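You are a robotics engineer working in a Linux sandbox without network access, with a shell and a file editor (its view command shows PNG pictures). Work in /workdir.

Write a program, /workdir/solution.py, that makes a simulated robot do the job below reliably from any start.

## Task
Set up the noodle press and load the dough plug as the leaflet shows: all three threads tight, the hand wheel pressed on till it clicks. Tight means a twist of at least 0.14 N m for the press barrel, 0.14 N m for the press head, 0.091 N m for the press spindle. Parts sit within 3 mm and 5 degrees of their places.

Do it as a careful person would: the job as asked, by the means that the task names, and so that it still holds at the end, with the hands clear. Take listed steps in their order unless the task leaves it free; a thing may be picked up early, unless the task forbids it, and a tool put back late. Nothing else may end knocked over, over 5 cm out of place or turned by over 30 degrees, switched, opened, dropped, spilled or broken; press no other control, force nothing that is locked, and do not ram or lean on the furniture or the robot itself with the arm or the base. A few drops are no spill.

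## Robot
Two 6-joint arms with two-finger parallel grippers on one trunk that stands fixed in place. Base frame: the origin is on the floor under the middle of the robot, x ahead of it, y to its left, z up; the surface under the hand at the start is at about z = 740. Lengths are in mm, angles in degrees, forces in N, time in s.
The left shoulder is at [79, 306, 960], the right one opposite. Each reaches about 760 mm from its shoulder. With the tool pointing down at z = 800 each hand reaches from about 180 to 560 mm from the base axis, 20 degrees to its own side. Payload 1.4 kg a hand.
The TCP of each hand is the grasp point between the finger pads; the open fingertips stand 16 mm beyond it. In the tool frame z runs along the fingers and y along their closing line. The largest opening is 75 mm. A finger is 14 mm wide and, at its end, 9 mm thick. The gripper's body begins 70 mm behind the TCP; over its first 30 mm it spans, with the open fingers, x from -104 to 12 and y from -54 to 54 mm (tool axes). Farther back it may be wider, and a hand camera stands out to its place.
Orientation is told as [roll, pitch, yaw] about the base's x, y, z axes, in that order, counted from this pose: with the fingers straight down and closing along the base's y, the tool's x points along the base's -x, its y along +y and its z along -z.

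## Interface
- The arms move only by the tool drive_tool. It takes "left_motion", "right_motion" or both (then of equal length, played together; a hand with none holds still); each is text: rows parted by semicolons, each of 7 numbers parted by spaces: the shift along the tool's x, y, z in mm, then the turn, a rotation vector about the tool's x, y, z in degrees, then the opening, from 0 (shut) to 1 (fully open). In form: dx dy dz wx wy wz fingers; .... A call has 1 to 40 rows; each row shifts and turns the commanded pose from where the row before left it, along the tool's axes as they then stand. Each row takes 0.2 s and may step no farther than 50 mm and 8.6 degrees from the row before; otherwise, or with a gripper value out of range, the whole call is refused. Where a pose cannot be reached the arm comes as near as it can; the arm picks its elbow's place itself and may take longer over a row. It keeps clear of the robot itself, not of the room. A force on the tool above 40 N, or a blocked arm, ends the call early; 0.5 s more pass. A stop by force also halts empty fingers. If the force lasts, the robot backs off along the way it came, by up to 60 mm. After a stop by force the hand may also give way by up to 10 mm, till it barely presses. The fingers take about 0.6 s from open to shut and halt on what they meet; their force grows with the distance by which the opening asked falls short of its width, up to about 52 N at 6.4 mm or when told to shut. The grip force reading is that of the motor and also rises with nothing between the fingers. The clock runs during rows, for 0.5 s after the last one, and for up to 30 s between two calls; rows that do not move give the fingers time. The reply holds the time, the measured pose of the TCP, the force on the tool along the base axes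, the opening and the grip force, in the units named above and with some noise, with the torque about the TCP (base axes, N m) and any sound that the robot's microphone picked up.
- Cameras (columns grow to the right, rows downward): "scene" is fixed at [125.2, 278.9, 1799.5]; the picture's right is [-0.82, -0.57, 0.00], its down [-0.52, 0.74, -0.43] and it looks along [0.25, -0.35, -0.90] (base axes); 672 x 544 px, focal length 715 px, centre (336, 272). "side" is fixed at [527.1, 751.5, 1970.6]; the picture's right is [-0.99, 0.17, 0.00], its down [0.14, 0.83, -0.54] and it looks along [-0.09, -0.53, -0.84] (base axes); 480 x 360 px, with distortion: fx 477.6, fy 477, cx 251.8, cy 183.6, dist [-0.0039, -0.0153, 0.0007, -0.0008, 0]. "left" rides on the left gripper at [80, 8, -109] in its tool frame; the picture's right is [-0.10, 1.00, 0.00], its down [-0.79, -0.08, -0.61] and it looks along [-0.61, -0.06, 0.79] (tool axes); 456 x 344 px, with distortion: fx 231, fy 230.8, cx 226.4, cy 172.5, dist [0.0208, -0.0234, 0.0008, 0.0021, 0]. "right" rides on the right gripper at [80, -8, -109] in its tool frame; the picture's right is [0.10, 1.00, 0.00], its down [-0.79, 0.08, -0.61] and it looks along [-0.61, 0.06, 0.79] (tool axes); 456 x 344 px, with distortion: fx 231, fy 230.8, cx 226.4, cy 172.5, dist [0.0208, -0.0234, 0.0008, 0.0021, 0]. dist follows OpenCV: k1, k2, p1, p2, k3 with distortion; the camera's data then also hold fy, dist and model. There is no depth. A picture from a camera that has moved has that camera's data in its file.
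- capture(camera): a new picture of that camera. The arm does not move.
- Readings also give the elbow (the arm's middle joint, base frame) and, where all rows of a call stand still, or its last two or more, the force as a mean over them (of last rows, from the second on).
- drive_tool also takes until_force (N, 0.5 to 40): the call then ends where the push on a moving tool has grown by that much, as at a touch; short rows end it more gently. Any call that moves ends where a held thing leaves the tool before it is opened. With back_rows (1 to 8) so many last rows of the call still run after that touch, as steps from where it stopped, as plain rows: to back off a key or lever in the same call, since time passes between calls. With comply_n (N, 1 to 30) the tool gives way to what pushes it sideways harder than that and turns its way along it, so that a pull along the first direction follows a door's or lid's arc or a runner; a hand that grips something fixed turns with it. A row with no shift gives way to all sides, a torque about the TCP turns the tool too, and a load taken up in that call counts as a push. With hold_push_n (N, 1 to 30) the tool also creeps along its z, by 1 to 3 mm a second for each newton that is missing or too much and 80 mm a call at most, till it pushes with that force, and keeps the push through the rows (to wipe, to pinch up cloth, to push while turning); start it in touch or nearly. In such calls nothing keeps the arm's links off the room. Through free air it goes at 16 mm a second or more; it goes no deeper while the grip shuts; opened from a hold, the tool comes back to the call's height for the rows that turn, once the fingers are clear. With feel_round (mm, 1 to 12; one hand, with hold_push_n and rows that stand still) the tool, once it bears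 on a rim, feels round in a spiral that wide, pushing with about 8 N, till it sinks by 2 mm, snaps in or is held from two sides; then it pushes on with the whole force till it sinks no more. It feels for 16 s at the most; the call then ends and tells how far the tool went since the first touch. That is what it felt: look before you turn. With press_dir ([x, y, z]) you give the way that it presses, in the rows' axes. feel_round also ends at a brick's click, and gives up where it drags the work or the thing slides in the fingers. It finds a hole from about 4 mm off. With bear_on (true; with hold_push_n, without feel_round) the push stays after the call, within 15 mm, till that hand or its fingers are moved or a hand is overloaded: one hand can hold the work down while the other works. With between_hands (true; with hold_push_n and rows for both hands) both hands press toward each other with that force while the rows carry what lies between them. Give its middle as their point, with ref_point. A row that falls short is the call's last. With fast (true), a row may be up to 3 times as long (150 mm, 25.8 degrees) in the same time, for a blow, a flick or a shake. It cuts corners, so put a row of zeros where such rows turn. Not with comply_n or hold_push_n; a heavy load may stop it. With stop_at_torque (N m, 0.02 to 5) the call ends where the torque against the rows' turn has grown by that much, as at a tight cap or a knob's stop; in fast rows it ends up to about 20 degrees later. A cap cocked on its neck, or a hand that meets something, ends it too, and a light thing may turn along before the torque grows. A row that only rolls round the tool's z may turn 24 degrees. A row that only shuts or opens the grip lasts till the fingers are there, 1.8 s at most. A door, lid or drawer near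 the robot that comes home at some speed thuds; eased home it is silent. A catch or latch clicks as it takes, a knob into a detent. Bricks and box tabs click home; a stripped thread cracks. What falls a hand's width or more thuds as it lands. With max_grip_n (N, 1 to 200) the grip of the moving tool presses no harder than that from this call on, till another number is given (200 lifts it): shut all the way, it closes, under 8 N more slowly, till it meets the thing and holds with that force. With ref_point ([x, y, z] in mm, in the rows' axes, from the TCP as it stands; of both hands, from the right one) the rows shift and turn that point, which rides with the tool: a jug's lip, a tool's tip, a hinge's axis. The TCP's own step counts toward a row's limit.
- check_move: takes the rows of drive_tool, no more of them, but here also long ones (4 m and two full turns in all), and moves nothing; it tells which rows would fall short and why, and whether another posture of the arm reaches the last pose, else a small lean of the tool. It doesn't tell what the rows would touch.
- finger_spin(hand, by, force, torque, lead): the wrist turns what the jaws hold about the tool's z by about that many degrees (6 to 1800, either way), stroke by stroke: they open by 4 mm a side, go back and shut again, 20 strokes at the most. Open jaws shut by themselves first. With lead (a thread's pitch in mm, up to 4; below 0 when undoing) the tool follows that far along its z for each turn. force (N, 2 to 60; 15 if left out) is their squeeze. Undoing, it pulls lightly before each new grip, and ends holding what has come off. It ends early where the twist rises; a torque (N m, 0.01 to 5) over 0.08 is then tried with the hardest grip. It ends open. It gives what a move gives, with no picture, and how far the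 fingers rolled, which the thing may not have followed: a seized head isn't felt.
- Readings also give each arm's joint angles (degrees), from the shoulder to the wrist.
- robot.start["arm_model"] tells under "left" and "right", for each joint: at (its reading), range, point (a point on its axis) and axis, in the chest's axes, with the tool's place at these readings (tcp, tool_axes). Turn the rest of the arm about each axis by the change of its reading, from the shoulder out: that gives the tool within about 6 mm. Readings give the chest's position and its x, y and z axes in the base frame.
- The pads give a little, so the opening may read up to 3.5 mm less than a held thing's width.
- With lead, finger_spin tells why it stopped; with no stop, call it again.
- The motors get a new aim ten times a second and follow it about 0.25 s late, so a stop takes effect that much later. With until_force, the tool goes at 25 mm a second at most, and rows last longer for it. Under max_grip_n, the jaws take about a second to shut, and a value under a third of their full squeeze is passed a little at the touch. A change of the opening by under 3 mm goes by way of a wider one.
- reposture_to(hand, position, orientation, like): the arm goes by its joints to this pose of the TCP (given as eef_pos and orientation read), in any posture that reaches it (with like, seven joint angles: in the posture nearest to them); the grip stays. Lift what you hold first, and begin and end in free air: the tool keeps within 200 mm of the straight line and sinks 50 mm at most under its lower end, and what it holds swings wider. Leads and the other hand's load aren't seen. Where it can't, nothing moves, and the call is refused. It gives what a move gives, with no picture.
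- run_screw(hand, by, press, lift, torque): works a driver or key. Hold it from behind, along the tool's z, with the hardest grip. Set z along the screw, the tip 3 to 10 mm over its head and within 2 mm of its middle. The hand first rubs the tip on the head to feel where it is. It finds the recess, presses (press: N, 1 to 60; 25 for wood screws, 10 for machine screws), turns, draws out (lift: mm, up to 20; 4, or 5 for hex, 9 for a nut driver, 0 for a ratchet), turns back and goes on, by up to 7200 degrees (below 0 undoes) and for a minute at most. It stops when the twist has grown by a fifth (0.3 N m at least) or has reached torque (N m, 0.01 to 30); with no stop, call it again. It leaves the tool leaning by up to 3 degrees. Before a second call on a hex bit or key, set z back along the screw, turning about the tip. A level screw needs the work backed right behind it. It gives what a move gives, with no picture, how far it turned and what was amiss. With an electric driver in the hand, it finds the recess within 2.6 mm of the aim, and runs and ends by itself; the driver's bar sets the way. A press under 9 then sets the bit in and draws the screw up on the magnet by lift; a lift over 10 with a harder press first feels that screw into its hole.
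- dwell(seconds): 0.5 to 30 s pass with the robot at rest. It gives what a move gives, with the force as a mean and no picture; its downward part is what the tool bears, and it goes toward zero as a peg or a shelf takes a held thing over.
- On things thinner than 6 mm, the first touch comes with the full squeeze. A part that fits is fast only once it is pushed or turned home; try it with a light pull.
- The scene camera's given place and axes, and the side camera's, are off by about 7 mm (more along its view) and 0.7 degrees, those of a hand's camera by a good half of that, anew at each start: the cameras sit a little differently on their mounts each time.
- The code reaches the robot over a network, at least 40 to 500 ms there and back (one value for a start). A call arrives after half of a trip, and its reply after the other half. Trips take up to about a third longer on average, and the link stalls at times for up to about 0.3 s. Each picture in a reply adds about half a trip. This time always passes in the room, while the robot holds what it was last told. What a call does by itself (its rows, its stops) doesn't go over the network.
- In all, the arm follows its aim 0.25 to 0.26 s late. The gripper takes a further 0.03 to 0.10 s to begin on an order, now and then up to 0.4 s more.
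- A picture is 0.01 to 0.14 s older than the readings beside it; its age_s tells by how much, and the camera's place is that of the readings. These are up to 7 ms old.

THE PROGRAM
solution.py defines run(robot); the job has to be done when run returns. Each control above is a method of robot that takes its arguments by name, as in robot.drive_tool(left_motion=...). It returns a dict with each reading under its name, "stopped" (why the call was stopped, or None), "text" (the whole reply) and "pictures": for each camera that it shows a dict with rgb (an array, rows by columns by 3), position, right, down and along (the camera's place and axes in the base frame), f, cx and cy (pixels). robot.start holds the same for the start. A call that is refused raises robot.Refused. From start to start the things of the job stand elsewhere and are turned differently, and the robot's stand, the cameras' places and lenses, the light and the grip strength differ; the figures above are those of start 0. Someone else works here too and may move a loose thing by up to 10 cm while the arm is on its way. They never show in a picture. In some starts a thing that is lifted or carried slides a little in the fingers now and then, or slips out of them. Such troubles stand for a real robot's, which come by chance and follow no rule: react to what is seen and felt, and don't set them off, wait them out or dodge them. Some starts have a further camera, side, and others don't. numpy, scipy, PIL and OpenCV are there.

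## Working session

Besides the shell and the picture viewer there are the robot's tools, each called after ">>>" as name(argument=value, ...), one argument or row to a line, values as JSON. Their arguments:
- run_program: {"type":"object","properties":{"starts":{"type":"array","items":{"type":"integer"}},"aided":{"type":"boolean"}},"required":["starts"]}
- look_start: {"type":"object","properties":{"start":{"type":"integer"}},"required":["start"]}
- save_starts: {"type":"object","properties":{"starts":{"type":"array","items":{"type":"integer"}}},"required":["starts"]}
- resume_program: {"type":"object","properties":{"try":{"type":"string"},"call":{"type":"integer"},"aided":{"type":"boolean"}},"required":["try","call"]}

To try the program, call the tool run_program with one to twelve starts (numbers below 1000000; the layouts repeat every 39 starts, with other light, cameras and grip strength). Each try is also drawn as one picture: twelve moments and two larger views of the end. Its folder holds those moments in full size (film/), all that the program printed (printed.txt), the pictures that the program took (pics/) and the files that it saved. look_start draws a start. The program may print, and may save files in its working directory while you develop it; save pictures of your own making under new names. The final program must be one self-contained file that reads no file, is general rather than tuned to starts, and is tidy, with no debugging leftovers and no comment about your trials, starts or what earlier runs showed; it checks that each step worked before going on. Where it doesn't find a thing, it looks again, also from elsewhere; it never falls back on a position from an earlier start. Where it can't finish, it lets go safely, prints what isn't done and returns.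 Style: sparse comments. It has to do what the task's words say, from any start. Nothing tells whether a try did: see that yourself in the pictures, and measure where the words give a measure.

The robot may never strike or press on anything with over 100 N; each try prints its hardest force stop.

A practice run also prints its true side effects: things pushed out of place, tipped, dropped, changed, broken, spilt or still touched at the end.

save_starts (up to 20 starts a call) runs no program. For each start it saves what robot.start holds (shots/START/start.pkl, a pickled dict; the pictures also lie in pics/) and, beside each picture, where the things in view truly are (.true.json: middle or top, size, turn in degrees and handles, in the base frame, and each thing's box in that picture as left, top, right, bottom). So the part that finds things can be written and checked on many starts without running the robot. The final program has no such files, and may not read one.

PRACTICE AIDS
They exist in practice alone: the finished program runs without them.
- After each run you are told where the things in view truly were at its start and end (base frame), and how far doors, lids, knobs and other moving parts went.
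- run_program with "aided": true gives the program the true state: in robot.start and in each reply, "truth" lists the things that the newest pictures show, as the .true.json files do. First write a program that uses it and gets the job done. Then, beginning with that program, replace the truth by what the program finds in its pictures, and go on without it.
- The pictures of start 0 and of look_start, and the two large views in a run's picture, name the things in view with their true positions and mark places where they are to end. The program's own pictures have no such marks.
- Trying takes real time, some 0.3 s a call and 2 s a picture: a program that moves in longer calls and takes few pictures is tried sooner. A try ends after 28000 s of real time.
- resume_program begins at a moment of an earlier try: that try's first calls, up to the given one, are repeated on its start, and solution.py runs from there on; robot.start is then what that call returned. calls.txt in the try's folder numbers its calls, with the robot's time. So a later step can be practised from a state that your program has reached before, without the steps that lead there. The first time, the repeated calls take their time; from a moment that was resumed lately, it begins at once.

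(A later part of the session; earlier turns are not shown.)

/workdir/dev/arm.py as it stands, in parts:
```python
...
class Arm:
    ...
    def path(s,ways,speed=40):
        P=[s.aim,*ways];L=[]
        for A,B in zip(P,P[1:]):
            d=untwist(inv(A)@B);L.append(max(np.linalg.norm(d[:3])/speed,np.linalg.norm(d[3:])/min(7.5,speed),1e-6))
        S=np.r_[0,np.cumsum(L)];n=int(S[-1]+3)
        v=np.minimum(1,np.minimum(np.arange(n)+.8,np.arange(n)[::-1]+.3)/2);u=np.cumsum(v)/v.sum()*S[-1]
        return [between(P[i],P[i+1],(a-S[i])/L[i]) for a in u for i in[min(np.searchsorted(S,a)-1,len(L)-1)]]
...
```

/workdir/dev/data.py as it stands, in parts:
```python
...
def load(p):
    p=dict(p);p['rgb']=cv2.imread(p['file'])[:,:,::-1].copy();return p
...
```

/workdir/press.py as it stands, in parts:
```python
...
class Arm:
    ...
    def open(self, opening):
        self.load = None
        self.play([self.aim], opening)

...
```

```bash
cd /workdir; for s in 4 8 9 13; do echo "=== $s"; grep -vE '^      ' runs/032_start$s/trace.txt | head -32 | cut -c1-210; done
```

```text
=== 4
  35   63.0   calibrate right n11 [1 3 15 4 3 2 2 8 1 5 2] [-0.1 0.8 0.5 -3.5 -2.9 0.1 -0.1 0.2 0.2 0.1 -0.3 5.3 -0.3 -0.9 0.0 0.5 0.6 -0.0 -0.1 -0.0 -0.1]
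  70  132.0   calibrate left n12 [13 2 3 5 3 4 3 3 5 2 9 3] [-0.0 0.9 1.2 2.8 -0.2 0.2 -0.2 -0.1 0.2 0.2 -0.4 5.4 -0.2 -1.1 0.0 -0.3 0.4 -0.2 -0.2 -0.0 0.0]
  70  132.0   prepare cpu34 leaflet [544.5 2.5 740.0] y0 l0.0
  70  132.0 fit_part ======== dish cpu34
  73  167.9   track dish True q0.84/211 [301.6 221.0 740.1] y0 l0.3 true[299 213 740] t0 err[2.6 8.0 0.1]
  73  167.9   track foot False q0.29/375 [300.8 39.4 740.0] y132 l0.0 true[254 64 740] t0 err[46.8 -24.6 0.0]
  73  167.9   track rack True q0.88/130 [457.5 361.0 740.1] y98 l0.2 true[457 351 740] t0 err[0.5 10.0 0.1]
  73  167.9   track cradle True q0.83/482 [300.8 396.7 741.2] y51 l0.2 true[302 389 740] t0 err[-1.2 7.3 1.2]
  73  167.9   track spindle True q0.88/43 [465.9 173.3 739.8] y0 l0.1 true[460 163 740] t0 err[5.9 10.3 -0.2]
  76  173.1   track dish True q0.82/202 [302.6 220.3 740.1] y0 l0.3 true[299 213 740] t0 err[3.6 7.3 0.1]
  80  180.4   shut F[2 2 1] Mz0.03 w3.6 z769.4
  80  180.4   take_hold right tilt22 q[55 60 66 37 79 57] left[0.2 -1.5 0.4 0.4 0.0 0.0]
  82  183.0   load q0.81/170 best0.82 of 81   d [-1.4 -0.6 4.5 3.8 4.7 -0.1] [297.8 215.9 771.7] y-0 l6.0 true[297 210 763] t6 err[0.8 5.9 8.7]
  82  183.0 put berth [300.8 39.4 754.0] y132 l0.0
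  87  195.1   load q0.79/166 best0.80 of 81   d [0.1 1.2 -1.4 0.3 0.6 -0.4] [301.4 40.6 766.9] y22 l0.7 true[295 35 766] t1 err[6.4 5.6 0.9]
  87  195.1   track foot False q0.33/353 [300.8 39.4 740.0] y132 l0.0 true[254 64 740] t0 err[46.8 -24.6 0.0]
  87  195.1 look_for !! foot
  90  202.3   track foot False q0.29/469 [300.8 39.4 740.0] y132 l0.0 true[254 64 740] t0 err[46.8 -24.6 0.0]
  92  206.0   track foot False q0.27/526 [300.8 39.4 740.0] y132 l0.0 true[254 64 740] t0 err[46.8 -24.6 0.0]
  94  210.7   track foot False q0.31/607 [300.8 39.4 740.0] y132 l0.0 true[254 64 740] t0 err[46.8 -24.6 0.0]
  96  218.5   track foot False q0.25/515 [300.8 39.4 740.0] y132 l0.0 true[254 64 740] t0 err[46.8 -24.6 0.0]
  96  218.5 line_up TROUBLE the foot is not where it was
  96  218.5 put TROUBLE the foot is not where it was
  96  218.5 transfer TROUBLE the foot is not where it was
  96  218.5 recover !! dish true[286 73 790] t35 err[10.9 -0.2 33.4]
  97  221.3 put !! halt [430.0 -430.0 740.0] y0 l0.0
 102  235.5   load q0.80/169 best0.80 of 81   d [0.3 0.0 0.4 0.0 -0.8 0.0] [431.2 -429.7 750.3] y-90 l0.9 true[418 -436 747] t1 err[13.2 6.3 3.3]
 102  235.5   line_up (270, None) tilt19 q[-30 26 127 12 88 59] bias[-0.2 0.2 -0.4 -0.6 -0.5 0.0]
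 109  251.9   feel_round r1.7 f2.5 F[-1 0 4] Mz0.03 w3.6 z770.3 true[418 -437 740] t1 err[12.9 6.4 2.3] 
 110  255.7   feel_round r2.4 f3.5 F[-0 0 6] Mz-0.01 w3.6 z770.2 true[418 -437 739] t1 err[12.9 6.2 3.1] 
 110  255.7   sink True off[0.7 -0.6 1.9] F[-0 0 6] Mz-0.01 w3.6 z770.2 true[418 -437 739] t1 err[12.9 6.2 3.1]
 115  263.0   track dish True q0.83/208 [433.5 -430.1 740.4] y-90 l0.3 true[419 -437 740] t0 err[14.5 6.9 0.4]
=== 8
  35   59.7   calibrate right n13 [2 12 2 5 2 4 9 3 1 5 3 4 3] [-0.0 0.4 0.6 1.1 -0.8 -3.8 0.2 -0.2 0.1 0.2 0.0 1.8 0.2 -0.9 0.0 0.3 0.7 -0.1 -0.1 0.1 0.0]
  70  123.1   calibrate left n13 [10 3 16 15 5 5 8 3 4 16 1 8 4] [-0.1 1.0 -0.9 -5.3 -0.0 1.2 0.1 -0.2 0.0 -0.2 0.6 1.6 0.1 -1.2 0.0 -0.4 0.0 -1.0 -0.1 -0.1 -0.0]
  78  160.3   prepare cpu40 leaflet [624.5 -165.0 740.0] y0 l0.0
  78  160.3 fit_part ======== dish cpu40
  81  174.6   track dish True q0.84/210 [330.8 1.5 738.8] y-0 l0.3 true[342 1 740] t0 err[-11.2 0.5 -1.2]
  84  179.5   track dish True q0.79/202 [331.7 1.0 739.1] y-0 l0.5 true[342 1 740] t0 err[-10.3 0.0 -0.9]
  88  187.3   shut F[0 -0 1] Mz0.00 w4.4 z768.0
  88  187.3   take_hold right tilt22 q[36 64 59 66 70 -21] left[0.6 -1.2 0.2 0.4 0.1 -0.2]
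  90  189.8   load q0.73/153 best0.82 of 81  !! slid d [-0.3 1.8 1.6 -3.4 4.9 -3.2] [328.4 0.6 770.4] y-3 l6.4 true[341 1 764] t6 err[-12.6 -0.4 6.4]
  90  189.8 put berth [473.7 -173.9 754.0] y100 l0.0
  95  202.6   load q0.82/167 best0.82 of 81   d [0.9 -1.9 1.6 -0.5 -0.7 0.8] [471.8 -175.0 768.0] y-79 l1.1 true[481 -176 766] t1 err[-9.2 1.0 2.0]
  95  202.6   track foot False q0.31/379 [473.7 -173.9 740.0] y100 l0.0 true[492 -117 740] t0 err[-18.3 -56.9 0.0]
  95  202.6 look_for !! foot
  98  209.8   track foot False q0.38/510 [473.7 -173.9 740.0] y100 l0.0 true[492 -117 740] t0 err[-18.3 -56.9 0.0]
 100  213.0   track foot False q0.30/563 [473.7 -173.9 740.0] y100 l0.0 true[492 -117 740] t0 err[-18.3 -56.9 0.0]
 102  218.2   track foot False q0.33/612 [473.7 -173.9 740.0] y100 l0.0 true[492 -117 740] t0 err[-18.3 -56.9 0.0]
 104  226.6   track foot False q0.30/543 [473.7 -173.9 740.0] y100 l0.0 true[492 -117 740] t0 err[-18.3 -56.9 0.0]
 104  226.6 line_up TROUBLE the foot is not where it was
 104  226.6 put TROUBLE the foot is not where it was
 104  226.6 transfer TROUBLE the foot is not where it was
 104  226.6 recover !! dish true[509 -141 788] t35 err[-11.7 -9.5 35.1]
 105  229.4 recover TROUBLE there is no place to put the dish down
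 105  229.4 fit_part TROUBLE there is no place to put the dish down
 105  229.4 withdraw END 12 left
 106  234.8     play 24 !!  force on the tool changed by as much as was asked F[-8 -5 2] Mz0.03 w4.1 z806.7 q5 110 lag[0.0 0.0 0.0 0.0 0.0 0.0] true[507 -139 740] t33 err[-11.6 -10.6 33.9]
=== 9
  35   54.5   calibrate right n11 [11 2 8 3 6 2 1 2 4 1 3] [-0.0 0.8 0.9 0.8 -1.8 -1.6 0.1 -0.3 0.1 0.2 0.1 4.3 0.0 -1.3 0.0 -0.1 0.6 0.2 -0.2 0.0 0.0]
  70  110.3   calibrate left n13 [1 1 16 13 3 1 3 2 8 1 1 4 3] [-0.0 0.9 0.3 -2.2 0.1 1.1 0.0 -0.2 0.0 -0.1 0.1 4.8 -0.2 -1.2 0.0 -0.1 0.1 -1.2 -0.2 -0.1 -0.1]
  70  110.3   prepare cpu34 leaflet [687.0 -87.6 740.0] y1 l0.0
  70  110.3 fit_part ======== dish cpu34
  73  146.4   track dish True q0.84/210 [459.5 69.4 739.6] y-0 l0.1 true[472 63 740] t0 err[-12.5 6.4 -0.4]
  73  146.4   track foot False q0.24/345 [432.3 -116.5 740.0] y116 l0.0 true[420 -59 740] t0 err[12.3 -57.5 0.0]
  73  146.4   track rack True q0.84/122 [584.2 112.4 739.7] y87 l0.2 true[597 104 740] t0 err[-12.8 8.4 -0.3]
  76  150.9   track dish True q0.83/201 [460.1 68.5 739.8] y-0 l0.1 true[472 63 740] t0 err[-11.9 5.5 -0.2]
  82  164.9   track dish True q0.89/174 [459.5 67.1 739.2] y-0 l0.2 true[472 63 740] t0 err[-12.5 4.1 -0.8]
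  82  164.9   track rack True q0.86/172 [584.0 109.6 740.0] y88 l0.1 true[597 104 740] t0 err[-13.0 5.6 0.0]
  82  164.9   track spindle True q0.87/106 [605.1 -36.5 740.5] y0 l0.1 true[615 -41 740] t0 err[-9.9 4.5 0.5]
  85  169.2   track dish True q0.88/171 [460.0 68.0 739.3] y0 l0.4 true[472 63 740] t0 err[-12.0 5.0 -0.7]
  89  175.5   shut F[-1 2 1] Mz0.01 w1.9 z767.6
  89  175.5   take_hold left tilt22 q[43 57 71 46 110 -20] left[0.7 -0.5 -0.3 0.3 0.3 0.1]
  91  177.9   load q0.87/163 best0.87 of 81   d [1.1 2.5 2.3 4.1 -3.7 1.1] [457.4 74.3 769.0] y1 l5.6 true[468 67 764] t6 err[-10.6 7.3 5.0]
  91  177.9 put berth [432.3 -116.5 754.0] y116 l0.0
  95  187.8   load q0.86/164 best0.86 of 81   d [0.4 -0.1 -0.4 -0.2 -0.2 -0.2] [432.7 -116.7 766.5] y-44 l0.4 true[443 -120 766] t0 err[-10.3 3.3 0.5]
  95  187.8   track foot False q0.29/297 [432.3 -116.5 740.0] y116 l0.0 true[420 -59 740] t0 err[12.3 -57.5 0.0]
  95  187.8 look_for !! foot
  98  195.2   track foot False q0.26/454 [432.3 -116.5 740.0] y116 l0.0 true[420 -59 740] t0 err[12.3 -57.5 0.0]
 101  199.8   track foot False q0.28/439 [432.3 -116.5 740.0] y116 l0.0 true[420 -59 740] t0 err[12.3 -57.5 0.0]
 103  203.6   track foot False q0.22/536 [432.3 -116.5 740.0] y116 l0.0 true[420 -59 740] t0 err[12.3 -57.5 0.0]
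 106  210.0   track foot False q0.27/545 [432.3 -116.5 740.0] y116 l0.0 true[420 -59 740] t0 err[12.3 -57.5 0.0]
 106  210.0 line_up TROUBLE the foot is not where it was
 106  210.0 put TROUBLE the foot is not where it was
 106  210.0 transfer TROUBLE the foot is not where it was
 106  210.0 recover !! dish true[480 -75 805] t36 err[-15.0 -2.0 36.9]
 108  213.1 put !! halt [400.0 170.0 740.0] y0 l0.0
 113  223.2   load q0.87/164 best0.87 of 81   d [-1.0 0.2 0.7 0.2 0.6 0.4] [398.5 169.4 749.0] y20 l0.8 true[412 166 749] t1 err[-13.5 3.4 -0.0]
 113  223.2   line_up (20, None) tilt17 q[35 41 97 40 106 -8] bias[0.0 -0.6 0.2 -0.1 0.6 -0.3]
 116  230.6   sink True off[-1.5 0.5 -0.6] F[-0 0 1] Mz-0.02 w1.9 z768.8 true[411 166 740] t0 err[-12.6 4.4 -0.9]
 122  244.0   track dish True q0.84/209 [398.3 171.2 739.7] y20 l0.1 true[412 166 740] t0 err[-13.7 5.2 -0.3]
=== 13
  35   62.7   calibrate right n12 [4 3 0 4 5 2 0 4 10 5 2 5] [0.0 0.6 0.5 -1.4 3.4 -0.1 0.0 -0.1 0.3 -0.3 0.1 5.6 0.5 -1.2 -0.0 -0.1 -0.0 -0.9 -0.1 -0.0 -0.0]
  70  127.6   calibrate left n13 [5 7 13 5 15 2 1 13 1 1 2 1 5] [0.0 1.4 -0.3 2.5 0.8 -3.2 0.1 -0.4 0.2 0.0 -0.3 3.1 -0.1 -1.5 -0.0 0.2 0.4 -0.9 -0.2 -0.0 -0.1]
  70  127.6   prepare cpu35 leaflet [594.5 -67.4 740.0] y-1 l0.0
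  70  127.6 fit_part ======== dish cpu35
  72  158.5   track dish True q0.87/178 [320.1 158.6 739.9] y-0 l0.1 true[313 167 740] t0 err[7.1 -8.4 -0.1]
  72  158.5   track die True q0.88/37 [324.5 43.4 740.2] y-0 l0.1 true[318 52 740] t0 err[6.5 -8.6 0.2]
  79  170.4   track dish True q0.87/178 [320.1 158.4 739.6] y-0 l0.3 true[313 167 740] t0 err[7.1 -8.6 -0.4]
  84  179.1   track dish True q0.65/183 best0.87 of 4 [330.7 161.5 739.2] y0 l0.2 true[323 170 740] t0 err[7.7 -8.5 -0.8]
  84  179.1   track rack True q0.86/144 [486.5 255.8 739.6] y87 l0.4 true[477 264 740] t0 err[9.5 -8.2 -0.4]
  91  191.3   track dish True q0.87/180 [330.4 161.3 739.2] y0 l0.2 true[323 170 740] t0 err[7.4 -8.7 -0.8]
  96  200.0   track dish True q0.87/184 [329.9 162.9 738.9] y0 l0.0 true[323 170 740] t0 err[6.9 -7.1 -1.1]
  96  200.0   track rack True q0.85/206 [485.8 256.6 739.6] y86 l0.3 true[477 264 740] t0 err[8.8 -7.4 -0.4]
  96  200.0   track die True q0.85/91 [323.1 44.8 738.1] y-0 l0.1 true[318 52 740] t0 err[5.1 -7.2 -1.9]
 103  212.0   track dish True q0.87/182 [329.8 161.4 739.0] y0 l0.1 true[323 170 740] t0 err[6.8 -8.6 -1.0]
 106  217.4 close_in TROUBLE the robot refused a move: row 1 steps farther than a row can; nothing moved
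 106  217.4 take_hold TROUBLE the robot refused a move: row 1 steps farther than a row can; nothing moved
 106  217.4 transfer TROUBLE the robot refused a move: row 1 steps farther than a row can; nothing moved
 106  217.4 recover !! dish true[323 170 740] t0 err[6.8 -8.6 -1.0]
 109  223.3   track dish False q0.63/134 [329.8 161.4 739.0] y0 l0.1 true[323 170 740] t0 err[6.8 -8.6 -1.0]
 109  223.3 look_for !! dish
 111  226.5   track dish False q0.64/59 [329.8 161.4 739.0] y0 l0.1 true[323 170 740] t0 err[6.8 -8.6 -1.0]
 113  229.6   track dish False q0.00/0 [329.8 161.4 739.0] y0 l0.1 true[323 170 740] t0 err[6.8 -8.6 -1.0]
 115  233.7   track dish True q0.76/191 best0.76 of 3 [330.8 165.7 739.8] y0 l0.4 true[323 170 740] t0 err[7.8 -4.3 -0.2]
 115  233.7   close_in !! False
 117  239.3     play 16 !! mit at 41 N (the readings are from after the stop) F[4 -10 -1] Mz-0.05 w16.8 z779.1 q5 25 lag[0.0 0.0 0.0 0.0 0.0 0.0] 
 117  239.3 close_in TROUBLE the left arm stopped in row 9 (left hand): the force on the tool passed its limit at 41 N (the readings are from after the stop); the commanded pose is now the measured one
 117  239.3 take_hold TROUBLE the left arm stopped in row 9 (left hand): the force on the tool passed its limit at 41 N (the readings are from after the stop); the commanded pose is now the measured one
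 117  239.3 transfer TROUBLE the left arm stopped in row 9 (left hand): the force on the tool passed its limit at 41 N (the readings are from after the stop); the commanded pose is now the measured one
 117  239.3 recover !! dish true[323 170 740] t0 err[7.8 -4.3 -0.2]
 118  240.8 recover TROUBLE a move is out of reach
 118  240.8 fit_part TROUBLE a move is out of reach
 118  240.8 withdraw END 12 left
```

```bash
cd /workdir; cat > tmp/calls.py <<'E'
import sys,pickle,re;sys.path[:0]=['/workdir','/workdir/dev']
import numpy as np
np.set_printoptions(suppress=True,precision=1,linewidth=220)
run,a,b,h=sys.argv[1],int(sys.argv[2]),int(sys.argv[3]),sys.argv[4]
L=pickle.load(open(run+'/log.pkl','rb'))
for i in range(a,min(b+1,len(L))):
    l=L[i];r=l['r'];k=l['k']
    if l['name']=='capture': print(i,'capture',k);continue
    m=k.get(h+'_motion','');R=np.array([[float(x) for x in s.split()] for s in m.split(';')]) if m else np.zeros((0,7))
    print(i,l['name'],len(R),R[:,:6].sum(0),{x:y for x,y in k.items() if 'motion' not in x},'pos',np.array(r[h+'_eef_pos']),'F',np.array(r[h+'_contact_force']),'w',r[h+'_grip_width'],'q',np.array(r[h+'_joint angles']),r['stopped'] or '')
    if len(sys.argv)>5: print('     ',r['text'][:int(sys.argv[5])].replace('\n',' | '))
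E
python tmp/calls.py runs/032_start13 71 106 left; python tmp/calls.py runs/032_start13 80 81 left 900
```

```text
71 drive_tool 18 [167.3 173.9  69.6  12.4   4.1  95.5] {} pos [247.5 138.7 817. ] F [ 0.4 -3.6 -0.3] w 19.7 q [ 56.4   4.4   0.  143.6  17.7 107.6 -23.6] 
72 capture {'camera': 'left'}
73 drive_tool 5 [ 1.5  0.5 15.9 -0.1 -0.   0. ] {} pos [254.9 137.7 803.5] F [-1.   0.5  0.9] w 19.7 q [ 55.1   7.8   0.  144.1  12.9 107.3 -24.9] 
74 drive_tool 10 [ 0.   0.   0.1  0.  -0.  -0. ] {} pos [254.2 139.1 802.1] F [-0.3 -0.2  0.4] w 19.7 q [ 55.2   7.9   0.  144.6  12.5 107.3 -25.3] 
75 drive_tool 5 [ 1.4  4.7  0.8 -0.8 -2.5  3.1] {} pos [259.6 141.2 802. ] F [ 1.  -1.8 -3. ] w 19.7 q [ 54.1   6.4   0.  147.    8.8 106.5 -30.1] 
76 drive_tool 5 [-2.6  2.4 -0.8 -0.3 -0.9 -0.5] {} pos [260.6 140.1 803.1] F [ 0.1 -0.1  0.3] w 19.7 q [ 54.1   6.    0.  147.4   8.1 106.6 -30.1] 
77 drive_tool 5 [ 0.  -0.3  0.4  0.3 -0.2 -0.3] {} pos [260.4 139.8 802.8] F [-0.1 -0.2 -0.9] w 19.7 q [ 53.9   5.9   0.  147.4   8.1 106.  -30.2] 
78 drive_tool 5 [ 0.2  0.   0.1  0.1 -0.  -0.1] {} pos [261.  140.2 802.9] F [-0.7 -1.3 -1.9] w 19.7 q [ 53.7   5.9   0.  147.4   8.1 106.  -30.3] 
79 capture {'camera': 'left'}
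80 drive_tool 6 [ 2.4  0.9 24.3 -0.3  0.   0.1] {} pos [272.  138.9 783.3] F [-2.  -0.1  1.9] w 20.0 q [ 51.8  11.5   0.  148.    0.5 105.6 -32.1] 
81 drive_tool 1 [0. 0. 0. 0. 0. 0.] {} pos [272.1 138.9 783.3] F [-1.8  0.5  1.1] w 20.0 q [ 51.8  11.5   0.  148.    0.5 105.6 -32.1] 
82 drive_tool 7 [ -3.2  -1.2 -29.6   0.4  -0.   -0.1] {} pos [258.1 139.9 806.5] F [ 0.2  0.3 -0.9] w 19.6 q [ 54.1   4.7   0.  147.4   9.2 106.  -29.6] 
83 drive_tool 10 [-29.8  -8.4  -7.4   0.   14.7 -30.3] {} pos [259.7 108.7 815.9] F [ 0.   1.7 -0.3] w 19.6 q [ 54.4  18.6   0.  124.4  33.  109.2   5.3] 
84 capture {'camera': 'left'}
85 drive_tool 5 [-2.8 10.6 20.2 -0.2 -0.1 -0. ] {} pos [276.1 116.7 800.1] F [-1.5 -0.1  0.5] w 19.6 q [ 51.3  21.6   0.  124.8  28.8 109.6   2.3] 
86 drive_tool 10 [-0.   0.   0.1 -0.   0.   0. ] {} pos [277.2 117.2 799.6] F [ 1.3 -1.  -0.1] w 19.6 q [ 51.1  21.9   0.  124.7  28.8 109.6   2.1] 
87 drive_tool 5 [-4.1  3.5 -0.3 -0.6 -3.3  4.1] {} pos [280.3 116.1 801.3] F [ 1.1 -1.3  0.2] w 19.6 q [ 51.7  20.1   0.  127.1  25.2 110.3  -2. ] 
88 drive_tool 5 [-4.7  1.  -0.5  0.  -1.2 -0.6] {} pos [285.2 113.1 802.4] F [ 0.1 -0.8  0. ] w 19.6 q [ 51.4  19.7   0.  127.2  23.7 110.1  -2.6] 
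89 drive_tool 5 [-0.6 -0.6 -0.5  0.1 -0.1  0.1] {} pos [285.2 113.2 802.4] F [ 0.9  0.1 -0.6] w 19.6 q [ 51.4  19.7   0.  127.2  23.7 110.1  -2.6] 
90 drive_tool 5 [-0.4 -0.5 -0.4  0.1 -0.1  0.1] {} pos [285.2 112.7 803.7] F [ 0.  -1.2 -1. ] w 19.6 q [ 51.4  19.3   0.  127.5  23.6 110.1  -2.7] 
91 capture {'camera': 'left'}
92 drive_tool 6 [ 2.4  0.9 24.6 -0.3 -0.  -0. ] {} pos [292.7 115.9 783.1] F [-1.4  1.5  2.2] w 19.6 q [ 50.   22.8   0.  128.7  17.9 110.   -4.2] 
93 drive_tool 1 [0. 0. 0. 0. 0. 0.] {} pos [292.7 115.8 783.2] F [-1.  -0.5  1. ] w 19.6 q [ 50.   22.8   0.  128.7  17.9 110.   -4.1] 
94 drive_tool 7 [ -3.1  -1.5 -30.4   0.3   0.1  -0. ] {} pos [281.4 111.8 807.3] F [ 1.2  0.8 -1.1] w 19.6 q [ 52.   18.5   0.  127.3  24.9 109.9  -2.2] 
95 drive_tool 10 [-21.8  -3.8  -6.   -0.7  15.8 -31.7] {} pos [297.9  96.1 815.5] F [-0.6  0.8 -0.2] w 19.6 q [ 46.1  31.5   0.  104.6  48.9 107.5  28.5] 
96 capture {'camera': 'left'}
97 drive_tool 5 [ 1.5  1.7 16.6 -0.  -0.  -0. ] {} pos [299.8 100.1 801.4] F [ 0.2 -0.2  0.4] w 19.6 q [ 45.4  32.7   0.  106.5  45.4 107.5  28.1] 
98 drive_tool 10 [-0.   0.   0.1  0.   0.   0. ] {} pos [299.4 102.7 799.1] F [-0.5 -0.5 -0.4] w 19.6 q [ 45.1  32.9   0.  106.7  45.3 107.5  27.8] 
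99 drive_tool 5 [-2.1  1.2  0.9 -0.4 -3.1  5. ] {} pos [302.  103.5 798.3] F [ 1.7 -0.9 -1.3] w 19.6 q [ 46.   31.5   0.  109.2  41.7 108.9  23.1] 
100 drive_tool 5 [-3.2 -1.3 -1.2  0.1 -0.9 -0.1] {} pos [303.9 101.5 799.2] F [ 0.1 -0.1 -0.6] w 19.6 q [ 46.1  31.5   0.  108.8  41.6 109.   22.9] 
101 drive_tool 5 [-2.8 -1.1 -1.1  0.1 -0.8 -0.1] {} pos [305.   98.6 799.5] F [ 1.1 -0.3 -0.8] w 19.6 q [ 46.4  31.4   0.  108.9  40.9 109.2  22.9] 
102 drive_tool 5 [-0.7 -0.  -0.4  0.1 -0.2 -0.1] {} pos [305.8  98.5 799.9] F [ 0.5 -0.8 -1. ] w 19.6 q [ 46.3  31.3   0.  108.9  40.8 109.3  22.9] 
103 capture {'camera': 'left'}
104 drive_tool 6 [ 1.6 -0.  24.6 -0.2 -0.1 -0. ] {} pos [310.6 101.7 779.6] F [-0.5 -0.9  0.2] w 19.6 q [ 45.5  33.5   0.  110.8  35.6 109.3  22. ] 
105 drive_tool 1 [0. 0. 0. 0. 0. 0.] {} pos [310.6 101.7 779.6] F [-0.7  0.4  1.5] w 19.6 q [ 45.4  33.5   0.  110.8  35.6 109.3  22. ] 
106 drive_tool 7 [ -3.   -1.6 -30.9   0.2   0.1   0. ] {} pos [304.2  95.1 804.8] F [ 0.8 -0.6  0.1] w 19.6 q [ 46.9  30.9   0.  108.1  42.1 109.3  23.4] 
80 drive_tool 6 [ 2.4  0.9 24.3 -0.3  0.   0.1] {} pos [272.  138.9 783.3] F [-2.  -0.1  1.9] w 20.0 q [ 51.8  11.5   0.  148.    0.5 105.6 -32.1] 
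      t: 172.8 | left_eef_pos: [272.0, 138.9, 783.3] | left_orientation: [23.7, -9.0, -83.1] | left_contact_force: [-2.0, -0.1, 1.9] | left_torque: [0.0, -0.01, 0.02] | left_grip_width: 20.0 | left_grasp_force: 0.1 | left_joint angles: [51.8, 11.5, 0.0, 148.0, 0.5, 105.6, -32.1] | left_elbow: [104.1, 243.8, 1220.7] | right_eef_pos: [255.5, -390.0, 1002.9] | right_orientation: [2.2, 1.6, -28.1] | right_contact_force: [0.6, 0.2, -0.2] | right_torque: [-0.02, -0.01, -0.02] | right_grip_width: 75.0 | right_grasp_force: 0.1 | right_joint angles: [-26.7, -1.3, 0.0, 101.0, 81.9, 87.8, 1.4] | right_elbow: [70.7, -307.0, 1224.9] | left joints allow a turn about the tool's z of: [20.0, -30.0] | chest position: [0.3, 0.1, 960.0] | chest axes: [[1.0, 0.0, 0.0], [0.0, 1.0, 0.0], [0.0, 0.0, 1.0]]
81 drive_tool 1 [0. 0. 0. 0. 0. 0.] {} pos [272.1 138.9 783.3] F [-1.8  0.5  1.1] w 20.0 q [ 51.8  11.5   0.  148.    0.5 105.6 -32.1] 
      t: 173.8 | left_eef_pos: [272.1, 138.9, 783.3] | left_orientation: [23.7, -9.0, -83.1] | left_contact_force: [-1.8, 0.5, 1.1] | left_mean force: [-1.37, 0.87, 1.78] | left_torque: [0.04, 0.02, 0.01] | left_grip_width: 20.0 | left_grasp_force: 0.1 | left_joint angles: [51.8, 11.5, 0.0, 148.0, 0.5, 105.6, -32.1] | left_elbow: [104.1, 243.8, 1220.7] | right_eef_pos: [255.5, -390.0, 1002.9] | right_orientation: [2.2, 1.6, -28.1] | right_contact_force: [0.1, -0.4, -1.0] | right_mean force: [0.6, -0.23, 0.08] | right_torque: [-0.02, 0.03, 0.02] | right_grip_width: 75.0 | right_grasp_force: 0.0 | right_joint angles: [-26.7, -1.3, 0.0, 101.0, 81.9, 87.8, 1.4] | right_elbow: [70.7, -307.0, 1224.9] | left joints allow a turn about the tool's z of: [20.0, -30.0] | chest position: [0.3, 0.1, 960.0] | chest axes: [[1.0, 0.0, 0.0], [0.0, 1.0, 0.0], [0.0, 0.0, 1.0]]
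```

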